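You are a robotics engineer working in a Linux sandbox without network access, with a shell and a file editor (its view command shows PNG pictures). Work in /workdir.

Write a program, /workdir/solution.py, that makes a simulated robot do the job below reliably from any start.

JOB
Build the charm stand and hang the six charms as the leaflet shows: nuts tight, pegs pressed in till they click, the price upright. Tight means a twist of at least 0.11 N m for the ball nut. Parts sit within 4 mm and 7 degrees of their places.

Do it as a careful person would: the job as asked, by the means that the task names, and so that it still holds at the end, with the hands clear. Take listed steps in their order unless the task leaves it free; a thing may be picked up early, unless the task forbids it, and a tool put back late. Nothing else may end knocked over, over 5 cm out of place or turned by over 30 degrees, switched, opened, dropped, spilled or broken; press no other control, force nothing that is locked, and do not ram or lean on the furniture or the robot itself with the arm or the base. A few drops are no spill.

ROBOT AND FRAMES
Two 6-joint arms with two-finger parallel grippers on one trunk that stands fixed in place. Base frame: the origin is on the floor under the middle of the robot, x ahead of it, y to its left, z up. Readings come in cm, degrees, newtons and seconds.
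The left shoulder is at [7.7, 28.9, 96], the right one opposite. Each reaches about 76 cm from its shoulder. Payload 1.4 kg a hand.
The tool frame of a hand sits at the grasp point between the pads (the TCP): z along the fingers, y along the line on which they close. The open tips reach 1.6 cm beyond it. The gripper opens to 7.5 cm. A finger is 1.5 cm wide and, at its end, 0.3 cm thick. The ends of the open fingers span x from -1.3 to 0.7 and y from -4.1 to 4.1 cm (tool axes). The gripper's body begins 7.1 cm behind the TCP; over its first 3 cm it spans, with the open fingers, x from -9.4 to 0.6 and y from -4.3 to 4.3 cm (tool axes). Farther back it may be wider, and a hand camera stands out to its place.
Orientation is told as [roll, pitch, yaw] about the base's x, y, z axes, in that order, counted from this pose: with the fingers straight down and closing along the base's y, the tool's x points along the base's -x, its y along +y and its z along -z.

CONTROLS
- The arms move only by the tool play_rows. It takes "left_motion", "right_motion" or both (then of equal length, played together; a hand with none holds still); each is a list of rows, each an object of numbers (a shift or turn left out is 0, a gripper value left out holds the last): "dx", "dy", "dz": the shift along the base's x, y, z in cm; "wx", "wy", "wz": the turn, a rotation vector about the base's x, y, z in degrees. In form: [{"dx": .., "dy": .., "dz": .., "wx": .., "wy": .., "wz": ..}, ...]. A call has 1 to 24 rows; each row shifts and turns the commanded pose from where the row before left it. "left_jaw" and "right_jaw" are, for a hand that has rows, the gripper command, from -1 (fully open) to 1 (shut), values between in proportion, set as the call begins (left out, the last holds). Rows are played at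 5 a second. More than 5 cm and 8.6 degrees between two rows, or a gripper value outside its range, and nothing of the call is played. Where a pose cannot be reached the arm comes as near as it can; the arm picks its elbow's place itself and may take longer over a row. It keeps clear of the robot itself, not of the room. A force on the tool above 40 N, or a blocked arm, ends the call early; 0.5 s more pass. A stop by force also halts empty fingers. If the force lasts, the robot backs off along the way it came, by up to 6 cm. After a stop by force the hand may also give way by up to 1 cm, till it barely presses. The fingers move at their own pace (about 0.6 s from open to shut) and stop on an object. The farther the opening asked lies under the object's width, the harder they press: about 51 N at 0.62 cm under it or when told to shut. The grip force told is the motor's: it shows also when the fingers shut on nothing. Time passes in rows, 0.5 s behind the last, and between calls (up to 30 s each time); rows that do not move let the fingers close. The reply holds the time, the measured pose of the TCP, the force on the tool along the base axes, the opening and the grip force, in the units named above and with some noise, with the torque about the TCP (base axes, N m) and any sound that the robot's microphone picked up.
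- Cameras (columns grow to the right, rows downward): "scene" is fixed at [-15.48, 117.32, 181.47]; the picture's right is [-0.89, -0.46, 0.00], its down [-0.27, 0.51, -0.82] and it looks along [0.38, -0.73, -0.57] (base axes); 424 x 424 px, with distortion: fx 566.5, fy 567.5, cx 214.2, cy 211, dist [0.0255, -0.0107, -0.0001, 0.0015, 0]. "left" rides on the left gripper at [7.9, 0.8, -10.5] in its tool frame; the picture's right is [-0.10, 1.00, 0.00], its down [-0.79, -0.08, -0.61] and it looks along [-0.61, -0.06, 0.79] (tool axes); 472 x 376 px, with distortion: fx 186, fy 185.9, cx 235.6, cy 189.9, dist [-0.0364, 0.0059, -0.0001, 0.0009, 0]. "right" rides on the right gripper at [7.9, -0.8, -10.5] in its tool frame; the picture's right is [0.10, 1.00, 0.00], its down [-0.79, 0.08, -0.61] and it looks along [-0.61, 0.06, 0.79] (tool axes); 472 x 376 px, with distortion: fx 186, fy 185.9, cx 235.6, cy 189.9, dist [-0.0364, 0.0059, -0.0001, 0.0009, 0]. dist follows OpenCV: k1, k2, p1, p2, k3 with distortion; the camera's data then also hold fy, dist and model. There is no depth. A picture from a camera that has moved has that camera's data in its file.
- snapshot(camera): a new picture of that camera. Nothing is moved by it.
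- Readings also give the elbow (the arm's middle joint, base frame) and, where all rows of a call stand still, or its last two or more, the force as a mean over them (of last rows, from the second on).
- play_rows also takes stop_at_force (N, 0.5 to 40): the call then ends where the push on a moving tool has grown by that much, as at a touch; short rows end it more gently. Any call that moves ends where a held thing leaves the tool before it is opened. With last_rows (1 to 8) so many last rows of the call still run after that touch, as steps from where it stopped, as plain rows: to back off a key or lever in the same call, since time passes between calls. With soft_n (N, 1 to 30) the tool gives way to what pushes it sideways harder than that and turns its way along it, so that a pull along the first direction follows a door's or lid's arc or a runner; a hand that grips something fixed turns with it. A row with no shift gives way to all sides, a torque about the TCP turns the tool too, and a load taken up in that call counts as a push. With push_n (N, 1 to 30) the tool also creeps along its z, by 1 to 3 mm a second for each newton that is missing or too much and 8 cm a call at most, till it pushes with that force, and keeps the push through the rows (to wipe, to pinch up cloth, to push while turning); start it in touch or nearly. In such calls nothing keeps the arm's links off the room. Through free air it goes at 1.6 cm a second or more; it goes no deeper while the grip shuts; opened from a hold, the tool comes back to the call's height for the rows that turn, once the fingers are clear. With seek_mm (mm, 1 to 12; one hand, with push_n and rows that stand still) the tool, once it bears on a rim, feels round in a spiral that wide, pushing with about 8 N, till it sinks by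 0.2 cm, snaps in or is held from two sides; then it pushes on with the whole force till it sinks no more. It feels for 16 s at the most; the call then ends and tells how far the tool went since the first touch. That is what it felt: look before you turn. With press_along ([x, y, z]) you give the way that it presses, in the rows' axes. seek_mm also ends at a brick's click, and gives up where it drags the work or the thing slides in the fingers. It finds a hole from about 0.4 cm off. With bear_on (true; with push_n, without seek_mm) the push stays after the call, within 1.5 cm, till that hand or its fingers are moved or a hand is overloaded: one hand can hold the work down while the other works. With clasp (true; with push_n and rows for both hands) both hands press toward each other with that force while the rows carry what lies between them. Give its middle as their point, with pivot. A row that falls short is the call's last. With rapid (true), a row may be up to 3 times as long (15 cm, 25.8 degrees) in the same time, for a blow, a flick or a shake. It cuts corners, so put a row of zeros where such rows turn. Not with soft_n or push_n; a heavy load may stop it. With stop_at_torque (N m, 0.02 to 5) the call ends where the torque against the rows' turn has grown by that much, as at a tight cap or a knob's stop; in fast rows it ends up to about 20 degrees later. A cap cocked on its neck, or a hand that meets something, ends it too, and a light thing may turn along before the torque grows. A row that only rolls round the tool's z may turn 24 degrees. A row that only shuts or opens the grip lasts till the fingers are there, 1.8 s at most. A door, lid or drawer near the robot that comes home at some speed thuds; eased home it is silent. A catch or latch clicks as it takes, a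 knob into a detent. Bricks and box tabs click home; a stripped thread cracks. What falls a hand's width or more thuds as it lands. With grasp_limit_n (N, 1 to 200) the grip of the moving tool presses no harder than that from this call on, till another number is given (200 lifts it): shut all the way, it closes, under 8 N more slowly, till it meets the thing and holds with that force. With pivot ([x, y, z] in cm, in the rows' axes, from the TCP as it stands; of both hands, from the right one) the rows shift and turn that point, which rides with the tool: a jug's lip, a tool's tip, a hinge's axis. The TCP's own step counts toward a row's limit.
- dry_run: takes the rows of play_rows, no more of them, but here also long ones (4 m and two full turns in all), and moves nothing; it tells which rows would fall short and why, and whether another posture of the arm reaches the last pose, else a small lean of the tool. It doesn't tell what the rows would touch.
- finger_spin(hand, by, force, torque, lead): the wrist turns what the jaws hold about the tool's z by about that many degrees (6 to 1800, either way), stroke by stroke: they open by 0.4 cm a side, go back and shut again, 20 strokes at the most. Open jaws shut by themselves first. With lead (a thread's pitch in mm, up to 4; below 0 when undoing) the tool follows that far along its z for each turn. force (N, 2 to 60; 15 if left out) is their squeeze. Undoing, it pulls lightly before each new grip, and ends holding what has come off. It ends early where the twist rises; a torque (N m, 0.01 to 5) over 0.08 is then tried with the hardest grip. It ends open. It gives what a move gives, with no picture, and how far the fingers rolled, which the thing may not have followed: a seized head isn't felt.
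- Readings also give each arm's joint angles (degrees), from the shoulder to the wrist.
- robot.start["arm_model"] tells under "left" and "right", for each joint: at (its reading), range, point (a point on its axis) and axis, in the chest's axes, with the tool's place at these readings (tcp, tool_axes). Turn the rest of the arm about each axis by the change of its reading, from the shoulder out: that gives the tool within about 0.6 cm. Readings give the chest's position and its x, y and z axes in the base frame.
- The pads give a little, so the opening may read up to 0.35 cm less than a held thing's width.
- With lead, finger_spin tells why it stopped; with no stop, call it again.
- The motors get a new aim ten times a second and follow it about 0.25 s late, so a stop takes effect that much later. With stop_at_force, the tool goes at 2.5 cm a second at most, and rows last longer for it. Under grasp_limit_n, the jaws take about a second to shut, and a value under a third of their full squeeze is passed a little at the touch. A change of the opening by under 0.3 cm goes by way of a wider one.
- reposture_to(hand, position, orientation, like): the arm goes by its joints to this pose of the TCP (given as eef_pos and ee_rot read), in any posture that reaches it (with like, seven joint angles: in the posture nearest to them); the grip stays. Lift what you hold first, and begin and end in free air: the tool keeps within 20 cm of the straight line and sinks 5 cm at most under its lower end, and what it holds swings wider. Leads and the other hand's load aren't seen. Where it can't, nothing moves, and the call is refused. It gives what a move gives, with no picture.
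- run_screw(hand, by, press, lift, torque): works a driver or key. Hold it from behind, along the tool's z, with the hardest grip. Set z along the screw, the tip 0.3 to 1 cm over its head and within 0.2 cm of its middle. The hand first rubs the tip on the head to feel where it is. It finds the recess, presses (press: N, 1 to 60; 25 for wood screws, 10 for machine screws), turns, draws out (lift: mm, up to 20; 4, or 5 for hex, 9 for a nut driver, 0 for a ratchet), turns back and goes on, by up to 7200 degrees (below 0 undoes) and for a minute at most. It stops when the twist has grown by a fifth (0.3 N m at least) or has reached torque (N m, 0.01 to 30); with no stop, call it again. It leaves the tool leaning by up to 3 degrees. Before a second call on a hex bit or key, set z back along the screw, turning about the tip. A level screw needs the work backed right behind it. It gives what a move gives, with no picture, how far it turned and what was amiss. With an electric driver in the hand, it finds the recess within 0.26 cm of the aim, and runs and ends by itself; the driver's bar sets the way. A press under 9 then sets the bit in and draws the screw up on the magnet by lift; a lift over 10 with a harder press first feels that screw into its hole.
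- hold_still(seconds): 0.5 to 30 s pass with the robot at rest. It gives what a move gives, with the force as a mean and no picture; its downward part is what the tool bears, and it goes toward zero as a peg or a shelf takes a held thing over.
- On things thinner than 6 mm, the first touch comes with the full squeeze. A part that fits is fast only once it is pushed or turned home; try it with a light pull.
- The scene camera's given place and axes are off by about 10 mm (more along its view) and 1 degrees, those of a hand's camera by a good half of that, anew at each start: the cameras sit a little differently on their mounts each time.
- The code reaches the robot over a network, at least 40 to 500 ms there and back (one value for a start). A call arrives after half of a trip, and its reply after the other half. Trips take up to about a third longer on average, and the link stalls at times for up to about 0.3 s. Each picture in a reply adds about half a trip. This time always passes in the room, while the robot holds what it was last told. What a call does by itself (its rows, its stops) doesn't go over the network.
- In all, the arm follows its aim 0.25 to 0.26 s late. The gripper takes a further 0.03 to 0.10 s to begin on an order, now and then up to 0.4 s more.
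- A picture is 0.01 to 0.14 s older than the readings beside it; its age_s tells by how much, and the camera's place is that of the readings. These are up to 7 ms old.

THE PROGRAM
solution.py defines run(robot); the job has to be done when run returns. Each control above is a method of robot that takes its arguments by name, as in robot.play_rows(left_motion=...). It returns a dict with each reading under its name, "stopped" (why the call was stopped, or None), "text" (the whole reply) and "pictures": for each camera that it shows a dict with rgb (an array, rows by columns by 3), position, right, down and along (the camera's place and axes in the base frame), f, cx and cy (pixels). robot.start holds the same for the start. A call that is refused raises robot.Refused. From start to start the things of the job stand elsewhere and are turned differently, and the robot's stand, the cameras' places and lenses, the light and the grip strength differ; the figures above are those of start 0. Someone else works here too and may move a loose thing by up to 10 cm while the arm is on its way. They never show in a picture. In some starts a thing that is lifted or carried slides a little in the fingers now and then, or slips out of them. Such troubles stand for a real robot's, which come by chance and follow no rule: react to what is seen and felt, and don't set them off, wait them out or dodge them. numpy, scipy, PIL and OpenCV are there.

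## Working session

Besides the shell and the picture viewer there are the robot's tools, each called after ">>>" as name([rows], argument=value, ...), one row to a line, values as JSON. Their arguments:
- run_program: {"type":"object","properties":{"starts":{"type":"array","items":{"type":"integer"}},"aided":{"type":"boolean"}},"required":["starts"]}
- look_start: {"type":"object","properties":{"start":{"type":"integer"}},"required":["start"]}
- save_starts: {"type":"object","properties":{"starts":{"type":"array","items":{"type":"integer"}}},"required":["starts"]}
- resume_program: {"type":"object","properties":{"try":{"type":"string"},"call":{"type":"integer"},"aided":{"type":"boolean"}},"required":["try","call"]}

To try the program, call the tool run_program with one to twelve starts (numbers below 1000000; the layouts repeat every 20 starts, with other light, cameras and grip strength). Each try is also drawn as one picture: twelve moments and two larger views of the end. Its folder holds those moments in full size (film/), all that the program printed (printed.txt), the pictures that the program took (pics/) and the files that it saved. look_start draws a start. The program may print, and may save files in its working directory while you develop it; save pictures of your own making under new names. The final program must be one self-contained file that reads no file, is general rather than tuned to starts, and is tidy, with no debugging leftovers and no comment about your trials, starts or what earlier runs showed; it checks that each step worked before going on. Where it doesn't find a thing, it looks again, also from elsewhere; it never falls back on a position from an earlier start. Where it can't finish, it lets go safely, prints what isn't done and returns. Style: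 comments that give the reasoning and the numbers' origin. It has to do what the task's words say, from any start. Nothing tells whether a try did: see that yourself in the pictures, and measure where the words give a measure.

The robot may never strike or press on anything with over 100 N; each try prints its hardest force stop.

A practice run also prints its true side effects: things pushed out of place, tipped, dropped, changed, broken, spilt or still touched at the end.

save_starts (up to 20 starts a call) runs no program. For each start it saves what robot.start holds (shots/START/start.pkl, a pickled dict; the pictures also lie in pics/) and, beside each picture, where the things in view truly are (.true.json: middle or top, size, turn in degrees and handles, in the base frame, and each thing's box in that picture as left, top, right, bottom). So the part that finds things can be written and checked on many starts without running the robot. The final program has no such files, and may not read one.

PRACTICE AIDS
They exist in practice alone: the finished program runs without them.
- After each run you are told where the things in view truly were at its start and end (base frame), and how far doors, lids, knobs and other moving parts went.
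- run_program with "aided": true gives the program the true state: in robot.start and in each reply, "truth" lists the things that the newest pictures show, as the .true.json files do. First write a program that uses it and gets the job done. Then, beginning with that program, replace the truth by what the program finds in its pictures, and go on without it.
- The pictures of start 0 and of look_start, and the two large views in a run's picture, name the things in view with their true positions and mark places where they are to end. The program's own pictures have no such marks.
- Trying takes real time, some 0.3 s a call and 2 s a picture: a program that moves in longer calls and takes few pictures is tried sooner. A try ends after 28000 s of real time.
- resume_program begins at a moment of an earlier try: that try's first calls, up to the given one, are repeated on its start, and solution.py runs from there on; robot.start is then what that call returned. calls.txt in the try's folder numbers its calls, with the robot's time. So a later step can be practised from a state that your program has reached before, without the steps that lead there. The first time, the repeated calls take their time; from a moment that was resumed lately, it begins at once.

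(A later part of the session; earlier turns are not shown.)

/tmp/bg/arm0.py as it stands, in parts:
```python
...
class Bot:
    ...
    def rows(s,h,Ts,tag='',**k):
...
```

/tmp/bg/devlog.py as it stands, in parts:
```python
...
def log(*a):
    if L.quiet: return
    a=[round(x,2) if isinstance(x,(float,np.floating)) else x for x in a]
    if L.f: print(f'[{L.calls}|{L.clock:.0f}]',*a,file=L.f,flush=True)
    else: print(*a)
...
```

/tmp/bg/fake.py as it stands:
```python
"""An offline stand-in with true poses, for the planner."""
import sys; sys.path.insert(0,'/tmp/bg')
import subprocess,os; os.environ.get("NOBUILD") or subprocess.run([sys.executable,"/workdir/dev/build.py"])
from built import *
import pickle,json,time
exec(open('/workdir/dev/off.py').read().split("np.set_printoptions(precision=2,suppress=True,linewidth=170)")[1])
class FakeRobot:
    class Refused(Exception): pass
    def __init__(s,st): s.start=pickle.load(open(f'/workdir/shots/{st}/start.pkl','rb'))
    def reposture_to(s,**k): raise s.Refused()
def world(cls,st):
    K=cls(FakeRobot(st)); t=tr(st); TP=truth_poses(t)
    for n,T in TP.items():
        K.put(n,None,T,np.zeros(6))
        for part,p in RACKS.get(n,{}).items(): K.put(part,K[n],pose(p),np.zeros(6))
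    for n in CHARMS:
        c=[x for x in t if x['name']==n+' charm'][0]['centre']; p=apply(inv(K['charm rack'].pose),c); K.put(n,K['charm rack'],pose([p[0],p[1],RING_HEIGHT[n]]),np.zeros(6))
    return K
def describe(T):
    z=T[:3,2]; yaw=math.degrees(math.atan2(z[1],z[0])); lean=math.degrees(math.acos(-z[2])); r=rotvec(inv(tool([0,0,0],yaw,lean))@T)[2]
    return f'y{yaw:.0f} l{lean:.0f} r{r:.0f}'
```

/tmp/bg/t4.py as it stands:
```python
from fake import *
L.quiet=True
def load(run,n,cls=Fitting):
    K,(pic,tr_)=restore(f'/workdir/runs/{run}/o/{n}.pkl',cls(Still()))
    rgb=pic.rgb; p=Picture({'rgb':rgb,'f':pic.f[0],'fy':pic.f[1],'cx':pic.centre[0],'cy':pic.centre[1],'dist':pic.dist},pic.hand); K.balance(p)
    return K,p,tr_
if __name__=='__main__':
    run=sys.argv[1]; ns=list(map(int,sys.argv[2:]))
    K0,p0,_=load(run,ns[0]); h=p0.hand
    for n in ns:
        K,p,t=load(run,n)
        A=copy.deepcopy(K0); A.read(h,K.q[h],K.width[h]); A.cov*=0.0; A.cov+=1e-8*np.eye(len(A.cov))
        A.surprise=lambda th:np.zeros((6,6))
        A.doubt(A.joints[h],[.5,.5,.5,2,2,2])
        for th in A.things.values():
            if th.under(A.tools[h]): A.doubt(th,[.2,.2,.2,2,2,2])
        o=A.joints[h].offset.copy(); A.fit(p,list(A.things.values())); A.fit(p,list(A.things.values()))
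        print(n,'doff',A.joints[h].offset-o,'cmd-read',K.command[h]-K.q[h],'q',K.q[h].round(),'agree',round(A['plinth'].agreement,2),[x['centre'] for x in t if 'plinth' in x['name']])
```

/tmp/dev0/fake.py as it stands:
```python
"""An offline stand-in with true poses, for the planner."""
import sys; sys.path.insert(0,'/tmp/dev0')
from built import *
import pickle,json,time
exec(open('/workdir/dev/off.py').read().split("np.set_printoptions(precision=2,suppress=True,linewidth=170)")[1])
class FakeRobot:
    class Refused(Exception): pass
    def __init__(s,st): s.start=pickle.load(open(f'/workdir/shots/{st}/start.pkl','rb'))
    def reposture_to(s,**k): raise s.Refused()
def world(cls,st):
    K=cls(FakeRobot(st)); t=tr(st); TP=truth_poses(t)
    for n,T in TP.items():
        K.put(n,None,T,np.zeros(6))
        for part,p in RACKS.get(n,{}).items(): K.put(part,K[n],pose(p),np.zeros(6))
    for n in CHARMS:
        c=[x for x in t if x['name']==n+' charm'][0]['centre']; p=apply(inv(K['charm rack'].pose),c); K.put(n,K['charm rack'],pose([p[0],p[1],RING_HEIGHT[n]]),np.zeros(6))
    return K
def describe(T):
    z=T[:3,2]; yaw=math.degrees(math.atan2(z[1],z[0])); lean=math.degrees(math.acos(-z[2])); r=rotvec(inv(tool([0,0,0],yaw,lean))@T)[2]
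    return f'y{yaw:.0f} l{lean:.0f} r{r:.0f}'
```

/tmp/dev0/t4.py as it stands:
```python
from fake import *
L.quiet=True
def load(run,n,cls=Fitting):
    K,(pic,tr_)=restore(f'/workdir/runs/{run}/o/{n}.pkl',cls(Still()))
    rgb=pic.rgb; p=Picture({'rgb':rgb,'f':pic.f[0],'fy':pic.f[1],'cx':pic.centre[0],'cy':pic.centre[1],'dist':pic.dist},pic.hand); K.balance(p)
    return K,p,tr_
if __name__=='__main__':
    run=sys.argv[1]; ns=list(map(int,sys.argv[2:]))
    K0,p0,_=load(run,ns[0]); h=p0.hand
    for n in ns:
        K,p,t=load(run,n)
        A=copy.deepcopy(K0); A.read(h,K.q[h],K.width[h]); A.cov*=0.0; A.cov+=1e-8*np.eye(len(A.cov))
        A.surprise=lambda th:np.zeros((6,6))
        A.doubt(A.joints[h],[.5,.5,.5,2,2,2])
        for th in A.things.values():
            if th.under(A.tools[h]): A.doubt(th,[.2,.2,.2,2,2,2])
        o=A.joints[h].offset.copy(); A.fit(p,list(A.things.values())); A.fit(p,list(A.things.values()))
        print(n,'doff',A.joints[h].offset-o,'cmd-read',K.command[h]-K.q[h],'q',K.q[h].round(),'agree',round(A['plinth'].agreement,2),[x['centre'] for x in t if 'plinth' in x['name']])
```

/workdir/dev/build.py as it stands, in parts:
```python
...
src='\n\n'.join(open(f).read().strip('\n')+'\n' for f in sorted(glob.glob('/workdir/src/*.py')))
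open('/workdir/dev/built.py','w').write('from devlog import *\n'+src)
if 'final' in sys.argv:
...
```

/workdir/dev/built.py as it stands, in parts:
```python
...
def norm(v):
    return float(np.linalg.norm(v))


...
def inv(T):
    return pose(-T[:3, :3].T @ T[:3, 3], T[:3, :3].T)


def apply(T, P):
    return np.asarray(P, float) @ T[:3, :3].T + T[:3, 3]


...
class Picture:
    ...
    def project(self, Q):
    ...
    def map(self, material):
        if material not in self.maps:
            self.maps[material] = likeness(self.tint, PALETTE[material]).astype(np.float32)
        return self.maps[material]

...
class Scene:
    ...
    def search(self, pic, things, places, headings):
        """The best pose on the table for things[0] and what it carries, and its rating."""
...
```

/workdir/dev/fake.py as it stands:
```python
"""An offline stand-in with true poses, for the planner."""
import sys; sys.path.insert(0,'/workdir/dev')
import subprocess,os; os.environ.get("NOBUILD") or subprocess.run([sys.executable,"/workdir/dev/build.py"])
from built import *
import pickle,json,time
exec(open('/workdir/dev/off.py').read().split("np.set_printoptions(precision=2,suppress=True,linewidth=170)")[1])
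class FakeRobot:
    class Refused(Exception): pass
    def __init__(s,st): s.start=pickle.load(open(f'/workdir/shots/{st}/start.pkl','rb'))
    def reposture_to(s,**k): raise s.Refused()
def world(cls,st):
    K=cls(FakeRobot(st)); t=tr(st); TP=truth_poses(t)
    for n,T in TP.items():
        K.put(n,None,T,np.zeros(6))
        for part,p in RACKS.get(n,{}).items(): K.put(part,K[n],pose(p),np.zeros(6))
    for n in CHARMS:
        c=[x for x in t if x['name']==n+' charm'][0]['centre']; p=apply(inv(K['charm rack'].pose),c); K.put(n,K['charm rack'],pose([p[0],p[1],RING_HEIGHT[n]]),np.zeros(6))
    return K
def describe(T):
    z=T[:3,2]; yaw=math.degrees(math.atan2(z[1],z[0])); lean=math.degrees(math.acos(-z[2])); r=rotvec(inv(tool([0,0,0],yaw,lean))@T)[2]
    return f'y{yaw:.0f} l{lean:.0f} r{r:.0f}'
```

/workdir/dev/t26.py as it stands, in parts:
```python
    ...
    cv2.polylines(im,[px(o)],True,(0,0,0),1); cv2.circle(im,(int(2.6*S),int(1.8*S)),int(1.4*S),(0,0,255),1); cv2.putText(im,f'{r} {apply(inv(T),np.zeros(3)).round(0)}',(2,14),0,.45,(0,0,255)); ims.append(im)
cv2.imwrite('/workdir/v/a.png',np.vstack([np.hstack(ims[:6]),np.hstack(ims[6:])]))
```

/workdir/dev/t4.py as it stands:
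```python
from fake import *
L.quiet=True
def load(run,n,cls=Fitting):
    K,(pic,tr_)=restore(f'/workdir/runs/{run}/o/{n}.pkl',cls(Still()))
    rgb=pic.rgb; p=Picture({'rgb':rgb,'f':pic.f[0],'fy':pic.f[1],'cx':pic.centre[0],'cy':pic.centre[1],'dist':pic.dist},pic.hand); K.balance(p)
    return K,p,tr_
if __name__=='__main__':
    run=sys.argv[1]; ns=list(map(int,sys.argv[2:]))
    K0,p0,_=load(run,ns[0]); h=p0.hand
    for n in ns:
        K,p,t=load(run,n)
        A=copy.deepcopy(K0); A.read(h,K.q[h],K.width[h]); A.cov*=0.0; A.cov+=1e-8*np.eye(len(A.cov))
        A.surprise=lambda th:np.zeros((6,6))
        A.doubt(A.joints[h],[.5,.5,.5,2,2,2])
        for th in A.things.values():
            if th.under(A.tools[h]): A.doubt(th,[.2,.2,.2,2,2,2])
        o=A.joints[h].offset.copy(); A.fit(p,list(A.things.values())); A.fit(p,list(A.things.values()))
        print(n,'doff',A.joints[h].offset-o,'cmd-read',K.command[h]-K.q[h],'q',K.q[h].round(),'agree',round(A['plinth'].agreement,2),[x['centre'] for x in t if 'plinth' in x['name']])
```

```bash
cd /workdir; cat > /tmp/crop.py <<'E'
import sys,cv2,numpy as np
sys.path.insert(0,'/workdir/dev')
from t4 import *
run,name,half,cols=sys.argv[1],sys.argv[2],int(sys.argv[3]),int(sys.argv[4]); out=[]
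for n in map(int,sys.argv[5:]):
    K,pic,_=load(run,n,Job); t=K.things.get(name) or K.lost[name]
    c=pic.project(apply(inv(K.eyes[pic.hand].pose)@t.pose,t.shape.corners.mean(0)[None]))[0]
    im=cv2.imread(f'/workdir/runs/{run}/o/{n}.jpg')[::-1,::-1]; raw=(pic.rgb[:,:,::-1]*(255 if pic.rgb.max()<2 else 1)).astype(np.uint8)
    a=cv2.getRectSubPix(np.ascontiguousarray(im),(4*half,4*half),(float(c[0]*2),float(c[1]*2))); b=cv2.getRectSubPix(np.ascontiguousarray(raw),(2*half,2*half),(float(c[0]),float(c[1])))
    p=np.ascontiguousarray(np.vstack([cv2.resize(x[::-1,::-1],(400,400),interpolation=cv2.INTER_CUBIC) for x in (a,b)])); cv2.putText(p,str(n),(5,20),0,.7,(0,255,255),2); out.append(p)
while len(out)%cols: out.append(out[0]*0)
cv2.imwrite('/workdir/v/a.png',np.vstack([np.hstack(out[i:i+cols]) for i in range(0,len(out),cols)]))
E
NOBUILD=1 python3 /tmp/crop.py 046_start212 star 45 5 348 350 351 354 356; cp v/a.png v/b.png; grep -n "CHECK peg 5" -B1 runs/046_start209/log.txt | grep LOOK | head -4 | cut -c1-150
```

```text
506-[648|1378] LOOK 170 right peg0:0.50/28 peg2:0.44/25 peg3:0.44/18 peg5:0.36/11 charmrack:0.58/113 cloud:0.20/10 butterfly:0.17/23 house:0.08/13
509-[650|1380] LOOK 171 right peg0:0.44/32 peg2:0.42/26 peg3:0.50/24 peg5:0.29/14 charmrack:0.50/80 cloud:0.25/12 butterfly:0.46/28 house:0.20/15
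625-[757|1556] LOOK 204 right peg0:0.58/31 peg5:0.54/13 cloud:0.00/8 butterfly:0.17/24 house:0.14/14
628-[759|1558] LOOK 205 right kitrack:0.57/23 peg0:0.46/35 peg3:0.53/17 peg5:0.29/14 charmrack:0.53/78 cloud:0.15/13 butterfly:0.48/29 house:0.27/15
```

View /workdir/v/b.png

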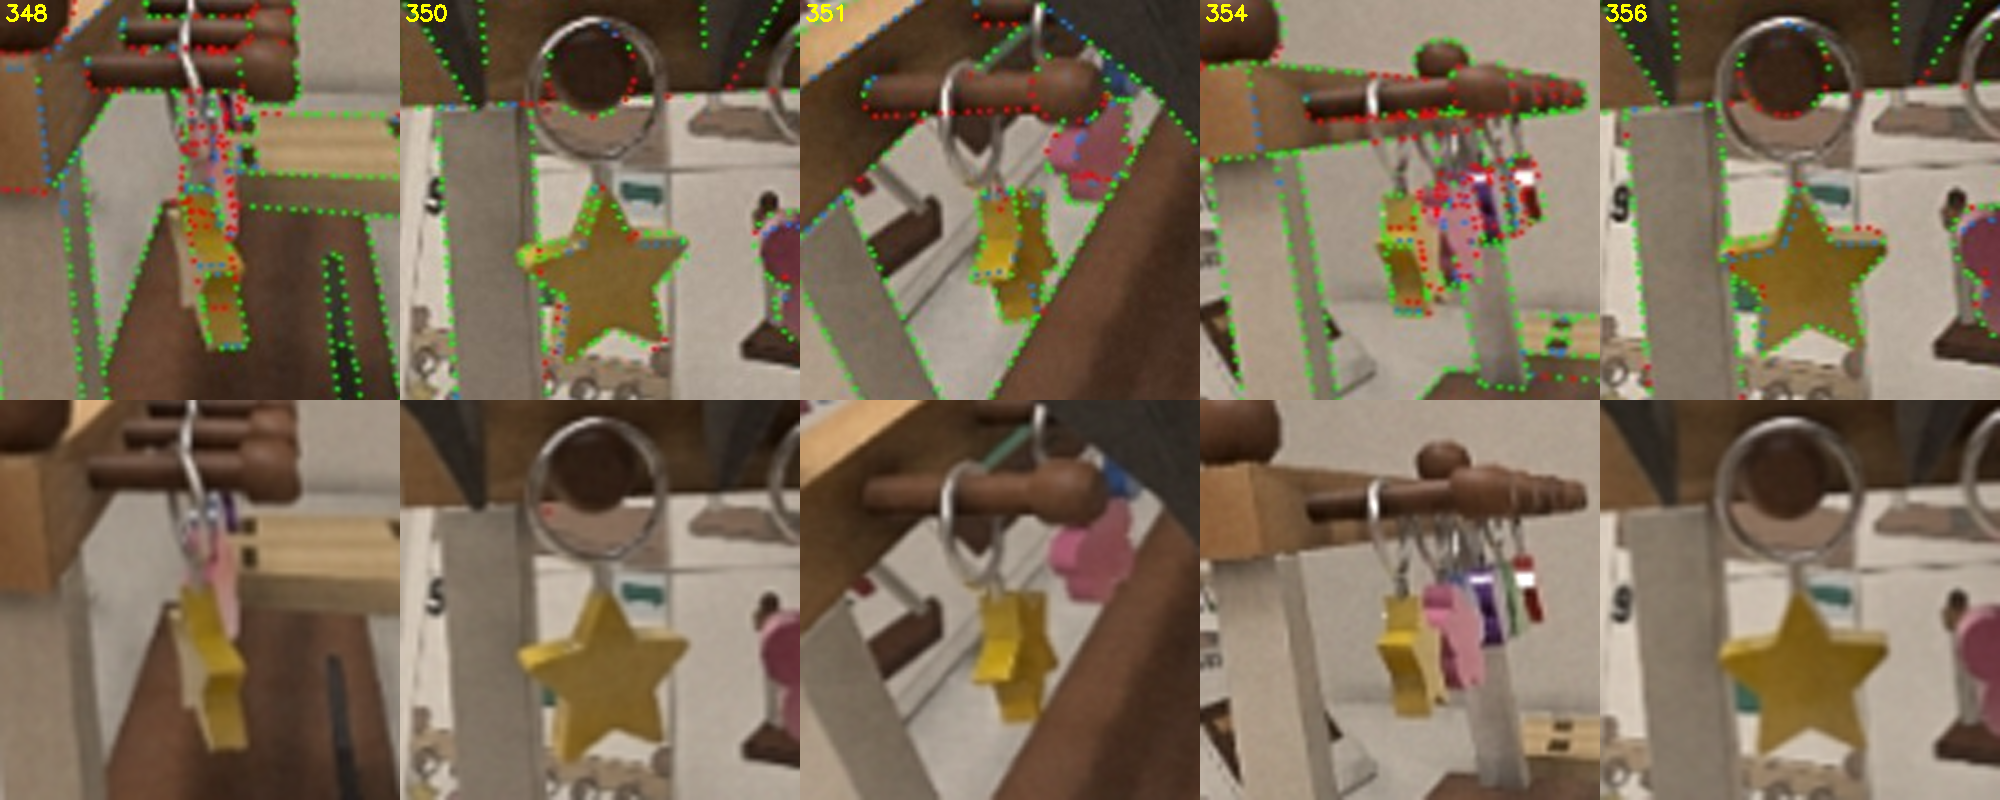

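```bash
cd /workdir; cat src/65_looking.py
```

```text
# ---------------------------------------------------------------- looking round

# Where the hands look from, as TCP, heading and lean: first from over the table's near
# edge, then to the sides and down behind the racks.
VIEWS = [("left", (30, 22, 104), -10, 25), ("right", (30, -22, 104), 5, 25),
         ("right", (32, -33, 104), -25, 18), ("left", (37, 30, 102), 5, 14),
         ("right", (36, -14, 100), 5, 16), ("left", (52, 24, 103), -5, 30), ("left", (36, 8, 102), -35, 16),
         ("right", (48, -28, 102), 0, 25), ("left", (60, 30, 100), -15, 35)]
LONG_AXIS = {"post": Z, "rail": Y}


def parallax(rays):
    """How unsure a spot's place is when it is seen along these rays, each to half a pixel or 0.0027 radians."""
    squares = (rays ** 2).sum(-1)[..., None, None]
    told = ((np.eye(3) - rays[..., None] * rays[..., None, :] / squares) / squares).sum(-3)
    return 0.0027 * np.sqrt(np.trace(np.linalg.inv(told + 1e-5 * np.eye(3)), axis1=-2, axis2=-1))


class Looking(Grips):
    """Finds the kit and keeps up with it."""

    def __init__(self, robot):
        super().__init__(robot)
        self.seated = set()

    def accord(self, thing):
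        """How well the last picture bore out a thing and what it carries; 1 if it showed too little.

        Long edges still agree when a thing has slid along them, so the worse direction counts."""
        family = self.family(thing)
        tally = sum(part.tally for part in family)
        return min((hits / seen for seen, hits in tally.T if seen >= 6 * len(family) ** 0.5), default=1.0)

    def tallied(self, things):
        """How many of their edges' points the last picture could show, and how many it bore out."""
        return sum(thing.tally.sum(1) for thing in things)

    def strayed(self, pic, thing):
        """The new pose of a loose thing that the picture shows elsewhere, or None."""
        family, (x, y) = self.family(thing), thing.pose[:2, 3]
        nut = kind_of(thing.name) == "nut"
        places = table_grid(0.6 if nut else 1.0, (x - 12, x + 12), (y - 12, y + 12))
        places = places[self.clearance(places + Z, [thing]) > 1.0]
        places = self.unhidden(pic, places) if nut else places
        if not len(places):
            return None
        headings = [0] if nut else heading(thing.pose) + np.arange(-18, 19, 6)
        T, rating = self.search(pic, [thing] + [part for part in family if part is not thing], places, headings)
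        log("   strayed?", thing.name, self.accord(thing), rating, T is not None and gap(T, thing.pose))  #D
        if rating > (0.65 if nut else 0.45) and gap(T, thing.pose)[0] > 0.7:
            return flat(*T[:2, 3], heading(T))
        return None

    def slid(self, pic, thing):
        """The shift by which a long part has slid along itself, or None. Only its ends and holes can tell."""
        marks, axis = self.marks(pic, [thing]), LONG_AXIS[kind_of(thing.name)]
        shifts = np.outer(np.arange(-40, 41) * 0.12, axis)
        moved = np.tile(marks, (len(shifts), 1))
        moved[:, :3] += np.repeat(shifts, len(marks), 0)
        uv, normal, *_ = self.linearise(pic, [thing], moved)
        hits = (pic.match(moved, uv, normal, np.full(len(moved), 1.3))[1] > 0.2).reshape(len(shifts), -1).sum(1)
        best = (hits - 0.8 * np.abs(shifts @ axis)).argmax()
        log("   slid?", thing.name, hits[40], hits[best], shifts[best] @ axis)  #D
        return shifts[best] if hits[best] > hits[40] + 4 and norm(shifts[best]) > 0.4 else None

    def follow(self, pic, wary=False):
        """Corrects the estimate by a picture. Where that fits badly, bolder explanations are tried."""
        things, before = list(self.things.values()), self.state()

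        def try_out(about, change, *args):
            nonlocal before
            after, (seen, hits) = self.state(), self.tallied(about)
            self.restore(before)
            change(*args)
            changed = self.state()
            self.fit(pic, things)
            more_seen, more_hits = self.tallied(about) - (seen, hits)
            if more_hits > 2 and 2 * more_hits - more_seen > 9 + 0.08 * seen:
                log("   BETTER", about[0].name if about is not things else "refit", hits, seen, self.tallied(about), about[0].pose[:2, 3])  #D
                before = changed
            else:
                self.restore(after)

        self.fit(pic, things)
        if self.tallied(things) @ (1, -2) > 0:
            try_out(things, self.doubt, self.tools[pic.hand], 5 * SLACK)
        for thing in things:
            if thing.name in LOOSE and thing.parent is None and thing.local[2, 2] > 0.9 and self.accord(thing) < (0.7 if wary else 0.4):
                T = self.strayed(pic, thing)
                if T is not None:
                    try_out(self.family(thing), self.put, thing.name, None, T, ON_TABLE)
            free = thing.parent is None or thing.parent in self.tools.values()
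            if free and kind_of(thing.name) in LONG_AXIS and thing.agreement > 0.4 and self.tallied([thing]) @ (1, -1) > 7:
                shift = self.slid(pic, thing)
                if shift is not None:
                    spread = 0.3 * ON_TABLE if thing.parent is None else [0.2, 0.2, 0.2, 1, 1, 1]
                    try_out([thing], self.put, thing.name, thing.parent, thing.local @ pose(shift), spread)

    def look(self, hand, wanted=(), wary=False, keen=False):
        """Takes a picture, searches it for the wanted things and corrects the estimate by it."""
        pic = self.picture(hand)
        if hand not in self.seated and self.width[hand] > 7 and self.seat(pic):
            self.seated.add(hand)
        loose = [self[name] for name in LOOSE if name in self.things]
        if loose and self.uncertainty(loose[0], self.eyes[hand])[3:].max() > 2:
            self.aim(pic, list(self.things.values()))
        for name in wanted:
            self.discover(pic, name, keen)
        # Pictures from nearly the same place share their errors, so some doubt has to come back.
        for thing in self.things.values():
            self.cov[thing.rows, thing.rows] += self.surprise(thing) * 0.03 ** 2
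        dump(self, pic)  #D
        self.follow(pic, wary)
        show(self, pic)  #D
        return pic

    def glance(self, *hands):
        """Looks with these hands, or both; each thing's tally is then that of all the pictures."""
        tallies = []
        for hand in hands or HANDS:
            self.look(hand)
            tallies.append([thing.tally for thing in self.things.values()])
        for thing, tally in zip(self.things.values(), np.sum(tallies, 0)):
            thing.tally = tally

    def doubt_after(self, hand, T, thing, other, points):
        """How unsure the thing's points would be against other after a look with the tool at T."""
        joints, pic = self.joints[hand], self.pictures[hand]
        things = [t for t in self.things.values() if t.under(self.root(thing)) or t.under(self.root(other))]
        joints.read(self.aim_at(hand, T))
        marks = self.marks(pic, things)
        cov = self.cov.copy()
        cov[self.tools[hand].rows, self.tools[hand].rows] += np.diag(SLACK ** 2)
        if len(marks):
            _, _, depth, _, J = self.linearise(pic, things, marks)
            owner = marks[:, 12].astype(int)
            weight = 1 / ((0.3 ** 2 + (0.02 * pic.f[0] / depth) ** 2) * (1 + np.bincount(owner)[owner] / 30))
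            cov = np.linalg.solve(np.eye(len(cov)) + cov @ (J.T * weight) @ J, cov)
        joints.read(self.q[hand])
        J = np.vstack([(carry(pose(-np.asarray(point))) @ self.relative(other, thing))[:3] for point in points])
        return math.sqrt(np.trace(J @ cov @ J.T) / len(points))

    def watch(self, hand, thing, other, points, anew=False):
        """Takes a hand to where its camera tells most about the thing's points against other; anew, from another side.

        Returns whether it has got there."""
        spot = apply(thing.pose, points).mean(0)
        eyes = []
        for yaw, lean, distance, aside, below in self.random.uniform([-90, 0, 14, -0.7, 0.1], [90, 80, 45, 0.7, 0.7], (2000, 5)):
            # The gripper fills the other half of the picture.
            eyes.append(tool((0, 0, 0), yaw, lean) @ self.mounts[hand])
            eyes[-1][:3, 3] = spot - distance * eyes[-1][:3, :3] @ unit([aside, -below, 1])
        poses, rays = np.array(eyes) @ inv(self.mounts[hand]), spot - np.array(eyes)[:, :3, 3]
        # One camera judges distance badly, so this one should look across the other's sight.
        sights = [spot - self.eyes[h].pose[:3, 3] for h in (hand, OTHER[hand])]
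        blur = parallax(np.stack([rays, rays * 0 + sights[1]], 1)) * thing.under(self.tools[OTHER[hand]])
        postures = self.aim_at(hand, poses)
        fine = (leeway(postures) > 6) & (unit(rays) @ unit(sights[0]) < (0.9 if anew else 2))
        if kind_of(thing.name) == "peg":
            fine &= unit(rays)[:, 2] < -0.34  # in a level view it would merge with the pegs that are in
        if thing.parent is None:
            fine &= unit(rays)[:, 2] < -0.7  # what lies on the table shows its outline from above
        order = np.argsort(blur + 0.06 * self.random.random(len(blur)))
        obstacles = self.obstacles([hand])
        free = (i for i in order[fine[order]] if obstacles.room(self.arm(hand, postures[i], OPEN), 4) > 3.5)
        ranked = sorted(itertools.islice(free, 40), key=lambda i: blur[i] + self.doubt_after(hand, poses[i], thing, other, points))
        for i in ranked[:3]:
            with contextlib.suppress(NoWay):
                log("  watch", blur[i], self.doubt_after(hand, poses[i], thing, other, points), rays[i])  #D
                self.travel(hand, poses[i], OPEN)
                return True
        return False

    def room(self):
        """The room's frame, which the racks are roughly square to."""
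        headings = [heading(self[name].pose) for name in LOOSE[1:5] if name in self.things]
        return flat(0, 0, 45 * round(np.median(headings or 0) / 45), 0)

    def views(self):
        """Takes the hands to one view after another, the second time round a little elsewhere; yields the hand."""
        for scatter, (hand, place, yaw, lean) in itertools.product((0, 1), VIEWS):
            shift, turn = self.random.uniform(-1, 1, (2, 3)) * scatter * [[7, 7, 3], [20, 8, 0]]
            with contextlib.suppress(NoWay):
                self.travel(hand, tool(place + shift, yaw + heading(self.room()) + turn[0], lean + turn[1]))
                yield hand

    def survey(self):
        """Looks from one place after another until each loose thing has been found and seen again."""
        proof = dict.fromkeys(LOOSE, 0)
        self.glide({hand: [self.aim_at(hand, tool(*view))] for hand, *view in VIEWS[:2]})
        for i, hand in enumerate(self.views()):
            pic = self.look(hand, [name for name in LOOSE if name not in self.things], wary=True, keen=i >= len(VIEWS))
            for name in [name for name in LOOSE if name in self.things and self[name].seen > 8]:
                accord = min(self.accord(self[name]), self[name].agreement)
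                proof[name] = proof[name] + 1 if accord > 0.45 else min(proof[name] - 1, 1) if accord < 0.25 else proof[name]
                if proof[name] < 1 and accord < 0.25:
                    self.forget(name)
                    proof[name] = 0
            if "plinth" in self.things:
                self.orient_plinth(pic)
            if "charm rack" in self.things:
                self.sort_charms(pic)
            log("survey", i, proof)  #D
            if i > 2 and min(proof.values()) > 1:
                break
        missing = [name for name in LOOSE if name not in self.things]
        if missing:
            raise Failed("not found: " + ", ".join(missing))
        self.take_stock()

    def take_stock(self):
        """Enters what isn't kit: the room, and the leaflet behind the plinth."""
        room, rack = self.room(), self["charm rack"]
        self.furnish(room, min(WALL, apply(inv(room) @ rack.pose, rack.shape.corners)[:, 1].min() - 4))
        # The leaflet leans back from 6 cm or more behind the plinth's middle, and behind any nut that lies there.
        nuts = apply(inv(self.stage), [self[name].pose[:3, 3] for name in LOOSE[5:]])
        behind = max([6.5] + [x + 5 for x, y, _ in nuts if abs(y) < 21])
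        self.fixed.append((bare_box((0, -17, 0), (3, 17, 25)), self.stage @ pose(behind * X, rot(15 * Y))))
        self.spots = apply(self["rail"].pose, np.outer(np.arange(-14, 15, 4), Y))
```

```bash
cd /workdir; cat > /tmp/sq.py <<'E'
import re,glob,numpy as np
END={'200':(-97,[-101,-98,-93,-96,-97,-93]),'201':(-96,[-94,-96,-98,-95,-94,-93]),'203':(-90,[-93,-90,-89,-88,-90,-87]),'207':(-93,[-97,-94,-90,-96,-95,-90]),'212':(-86,[None,-85,-87,-86,-89,-84]),'215':(-107,[-103,-105,-106,-103,-106,-105]),'218':(-87,[-91,-88,-85,-89,-86,-85])}
N=['star','flower','cloud','butterfly','tree','house']; rows=[]
for f in sorted(glob.glob('runs/04[56]_start*/log.txt')):
    W=[]; last={}
    for l in open(f):
        if 'STEP' in l: W=[]
        m=re.search(r'watch \S+ \S+ \[(.*?)\]',l)
        if m: W.append(np.array(m[1].split(),float))
        m=re.search(r'SQUARE (\w+) (\S+) (\S+) (\d+) (\S+) \[.*?\] (.*)',l)
        if m:
            T=re.findall(r'\((.*?)\)',m[6])
            if len(T)==2: h=float(T[1].split(',')[3]); t=(float(T[0].split(',')[3])-h+90)%180-90; rows.append((m[1],float(m[2]),t,h+90,W,m[5],f[5:17]))
            elif f[14:17] in END and END[f[14:17]][1][N.index(m[1])] is not None:
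                h,e=END[f[14:17]]; last[m[1]]=(m[1],float(m[2]),e[N.index(m[1])]-h,h+90,W,m[5],f[5:17])
            W=[]
    rows+=last.values()
out=[]
for n,m,t,h,W,a,f in rows:
    g=[round(np.degrees(np.arcsin((w[0]*np.cos(np.radians(h))+w[1]*np.sin(np.radians(h)))/np.linalg.norm(w)))) for w in W]
    out.append((max(g,default=99),n,m,t,g))
for lo,hi in ((-90,10),(10,20),(20,30),(30,40),(40,60),(60,98),(98,100)):
    r=[o for o in out if lo<=o[0]<hi]
    if r: print(lo,hi,len(r),'err',np.round(sorted(o[2]-o[3] for o in r)).astype(int).tolist())
print([(o[1],o[2],o[3],o[4]) for o in out if abs(o[2]-o[3])>3])
E
python3 /tmp/sq.py; NOBUILD=1 python3 /tmp/crop.py 046_start209 "peg 5" 55 4 170 171 204 205
```

```text
-90 10 3 err [1, 3, 9]
10 20 3 err [-1, 0, 0]
20 30 23 err [-3, -2, -1, -1, -1, -1, 0, 0, 0, 0, 0, 0, 0, 0, 0, 0, 0, 0, 0, 0, 1, 1, 1]
30 40 30 err [-2, -2, -1, -1, -1, -1, 0, 0, 0, 0, 0, 0, 0, 0, 0, 0, 0, 0, 0, 0, 0, 0, 1, 1, 1, 1, 1, 1, 1, 3]
40 60 33 err [-2, -2, -2, -1, -1, -1, -1, -1, -1, -1, -1, 0, 0, 0, 0, 0, 0, 0, 0, 0, 0, 0, 0, 0, 1, 1, 1, 1, 1, 2, 2, 2, 5]
60 98 2 err [1, 1]
[('butterfly', 7.92, -1.0, [8]), ('butterfly', 5.13, 0.0, [46, 2]), ('flower', -2.35, 1.0, [20]), ('star', 2.07, -1.0, [6])]
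```

View /workdir/v/a.png

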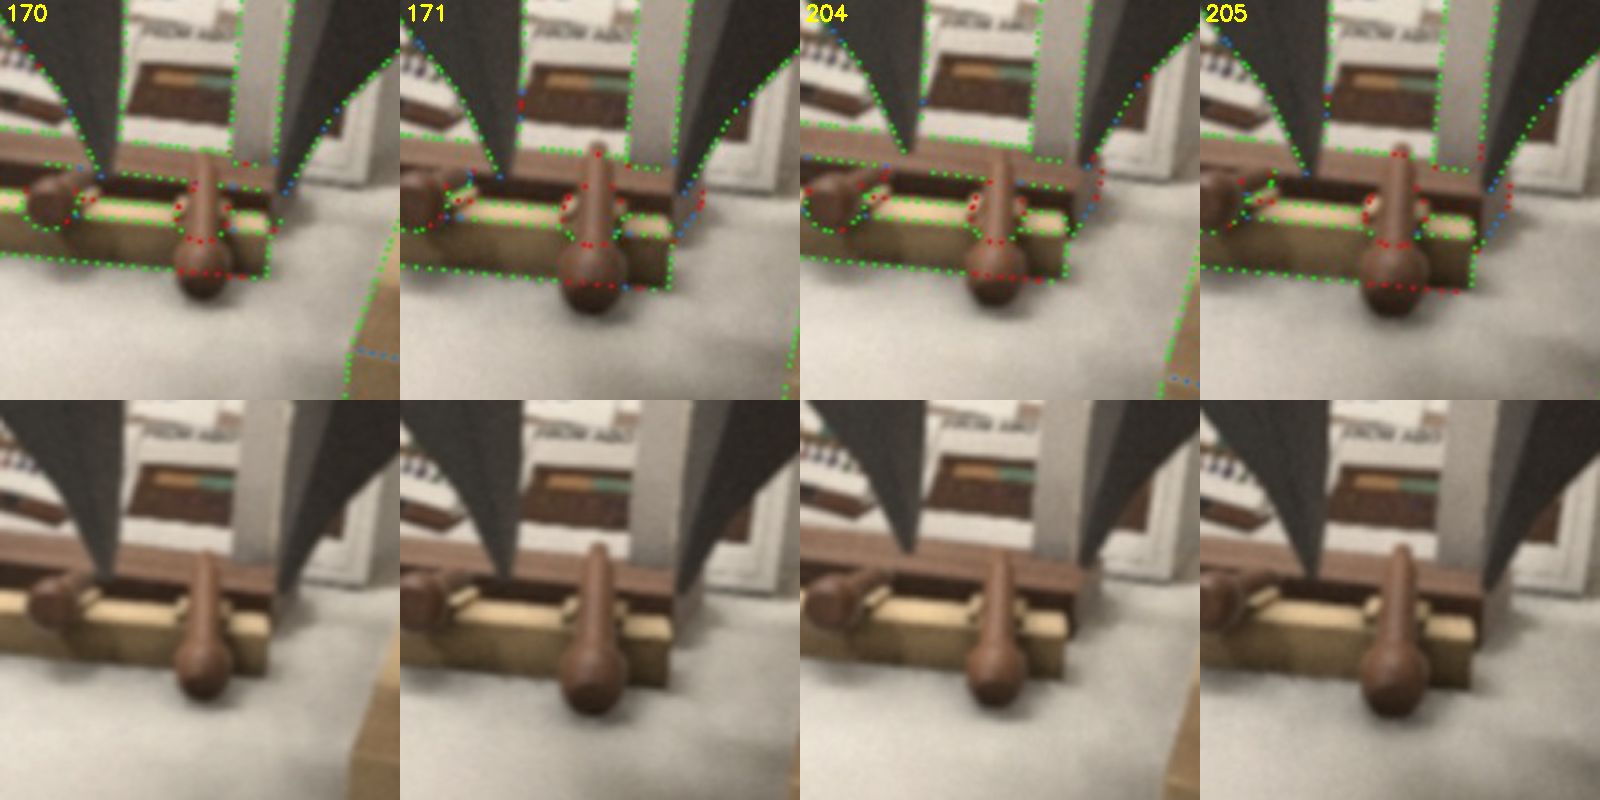

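```bash
cd /workdir; grep -n "STEP\|RAKED\|DRAWN\|BETTER" runs/046_start209/log.txt | head -40 | cut -c1-150; grep -n "peg" src/30_parts.py src/45_finding.py src/40_vision.py | cut -c1-220; grep -n "IN_RACK *=\|IN_FINGERS *=\|ON_TABLE *=" src/*.py
```

```text
23:[11|17] STEP plinth
26:[11|17] STEP left post
74:[53|75] STEP draw
89:[72|101] DRAWN plinth [61.11  3.13] -0.43 [59.11 -1.87] 5.57 [59.85 -0.89] 8.01 []
92:[72|101] STEP right post
141:[122|197] STEP rail
197:[186|310] STEP left nut on
226:[217|354] STEP left nut tight
275:[350|741] STEP right nut on
330:[404|813] STEP right nut tight
380:[541|1207] STEP draw
383:[541|1207] STEP draw
396:[559|1231] DRAWN plinth [59.6  -0.43] -0.42 [58.6  -1.43] 5.58 [58.41 -1.45] 5.09 []
399:[559|1231] STEP draw
402:[559|1231] STEP draw
405:[559|1231] STEP price
446:[597|1285] STEP draw
449:[597|1285] STEP peg 1
500:[644|1362] STEP draw
503:[644|1362] STEP peg 2
572:[713|1474] STEP draw
575:[713|1474] STEP peg 3
619:[754|1543] STEP draw
622:[754|1543] STEP peg 4
748:[864|1722] STEP draw
751:[864|1722] STEP peg 5
854:[957|1870] STEP draw
857:[957|1870] STEP peg 6
945:[1031|1979] STEP star
986:[1064|2029] STEP flower
1089:[1159|2170] STEP cloud
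1118:[1192|2218] STEP butterfly
1151:[1223|2259] STEP tree
1186:[1255|2302] STEP house
1218:[1287|2344] STEP draw
1225:[1290|2353] STEP draw
src/30_parts.py:31:PIN, PEG_END = 1.2, -4.8                      # a peg's ends, from its shoulder
src/30_parts.py:42:def peg_y(i):
src/30_parts.py:89:        rail.bore((-0.9, peg_y(i), PEG_Z), -X, 0.3, oak)
src/30_parts.py:92:    peg = Shape().lathe(origin, X, [(0, 0.26), (PIN - 0.1, 0.26), (PIN, 0.2)], walnut, (False, True))
src/30_parts.py:93:    peg.lathe(origin, X, [(-3.6, 0.41), (0, 0.41)], walnut, (False, True))
src/30_parts.py:94:    peg.lathe(origin, X, [(PEG_END, 0.45), (-4.55, 0.7), (-3.85, 0.7), (-3.6, 0.45)], walnut)
src/30_parts.py:99:    shapes = {"plinth": plinth, "rail": rail, "header": header, "post": post, "peg": peg, "charm rack": charm_rack,
src/30_parts.py:103:              "peg rack": Shape().box((-1.23, -12.5, 0), (1.23, 12.5, 1.35), birch)}
src/30_parts.py:104:    for _, y, _ in RACKS["peg rack"].values():  # the ribs beside each groove
src/30_parts.py:105:        shapes["peg rack"].solid(cuboid((-1.23, y - 0.75, 1.35), (1.23, y + 0.75, 1.75)), opaque=False)
src/30_parts.py:116:         "peg rack": {f"peg {i}": (2.19, (2.5 - i) * 4.2, 1.86) for i in range(6)}}
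src/45_finding.py:3:LOOSE = ("plinth", "kit rack", "peg rack", "rail", "charm rack", "nut 0", "nut 1")
src/45_finding.py:101:            self.put(part.name, thing, part.local, IN_RACK * ([6, 1, 1, 0, 1, 1] if name == "peg rack" else 1))
src/40_vision.py:113:SHIFTY = {("peg", "peg rack"): [0.6, 0, 0, 0, 0, 0], ("rail", "plinth"): [0.4, 0.25, 0.1, 0.1, 1.5, 0.8]}
src/40_vision.py:340:            if kind_of(thing.name) == "peg":
src/40_vision.py:110:ON_TABLE = np.array([1.0, 1.0, 0, 0, 0, 2.5])            # the ways in which a thing slides, per cm
src/40_vision.py:111:IN_FINGERS = np.array([0.15, 0.02, 0.15, 0.4, 2.0, 0.4])  # and how a part settles in a grip, in the tool's axes
src/45_finding.py:5:IN_RACK = np.array([0.03, 0.03, 0.02, 0.4, 0.4, 0.7])
```

```bash
cd /workdir; NOBUILD=1 python3 /tmp/crop.py 046_start209 "peg 5" 30 6 3 5 8 14 20 30 40 60 80 120 150 160 2>&1 | tail -3
```

```text
(no output)
```

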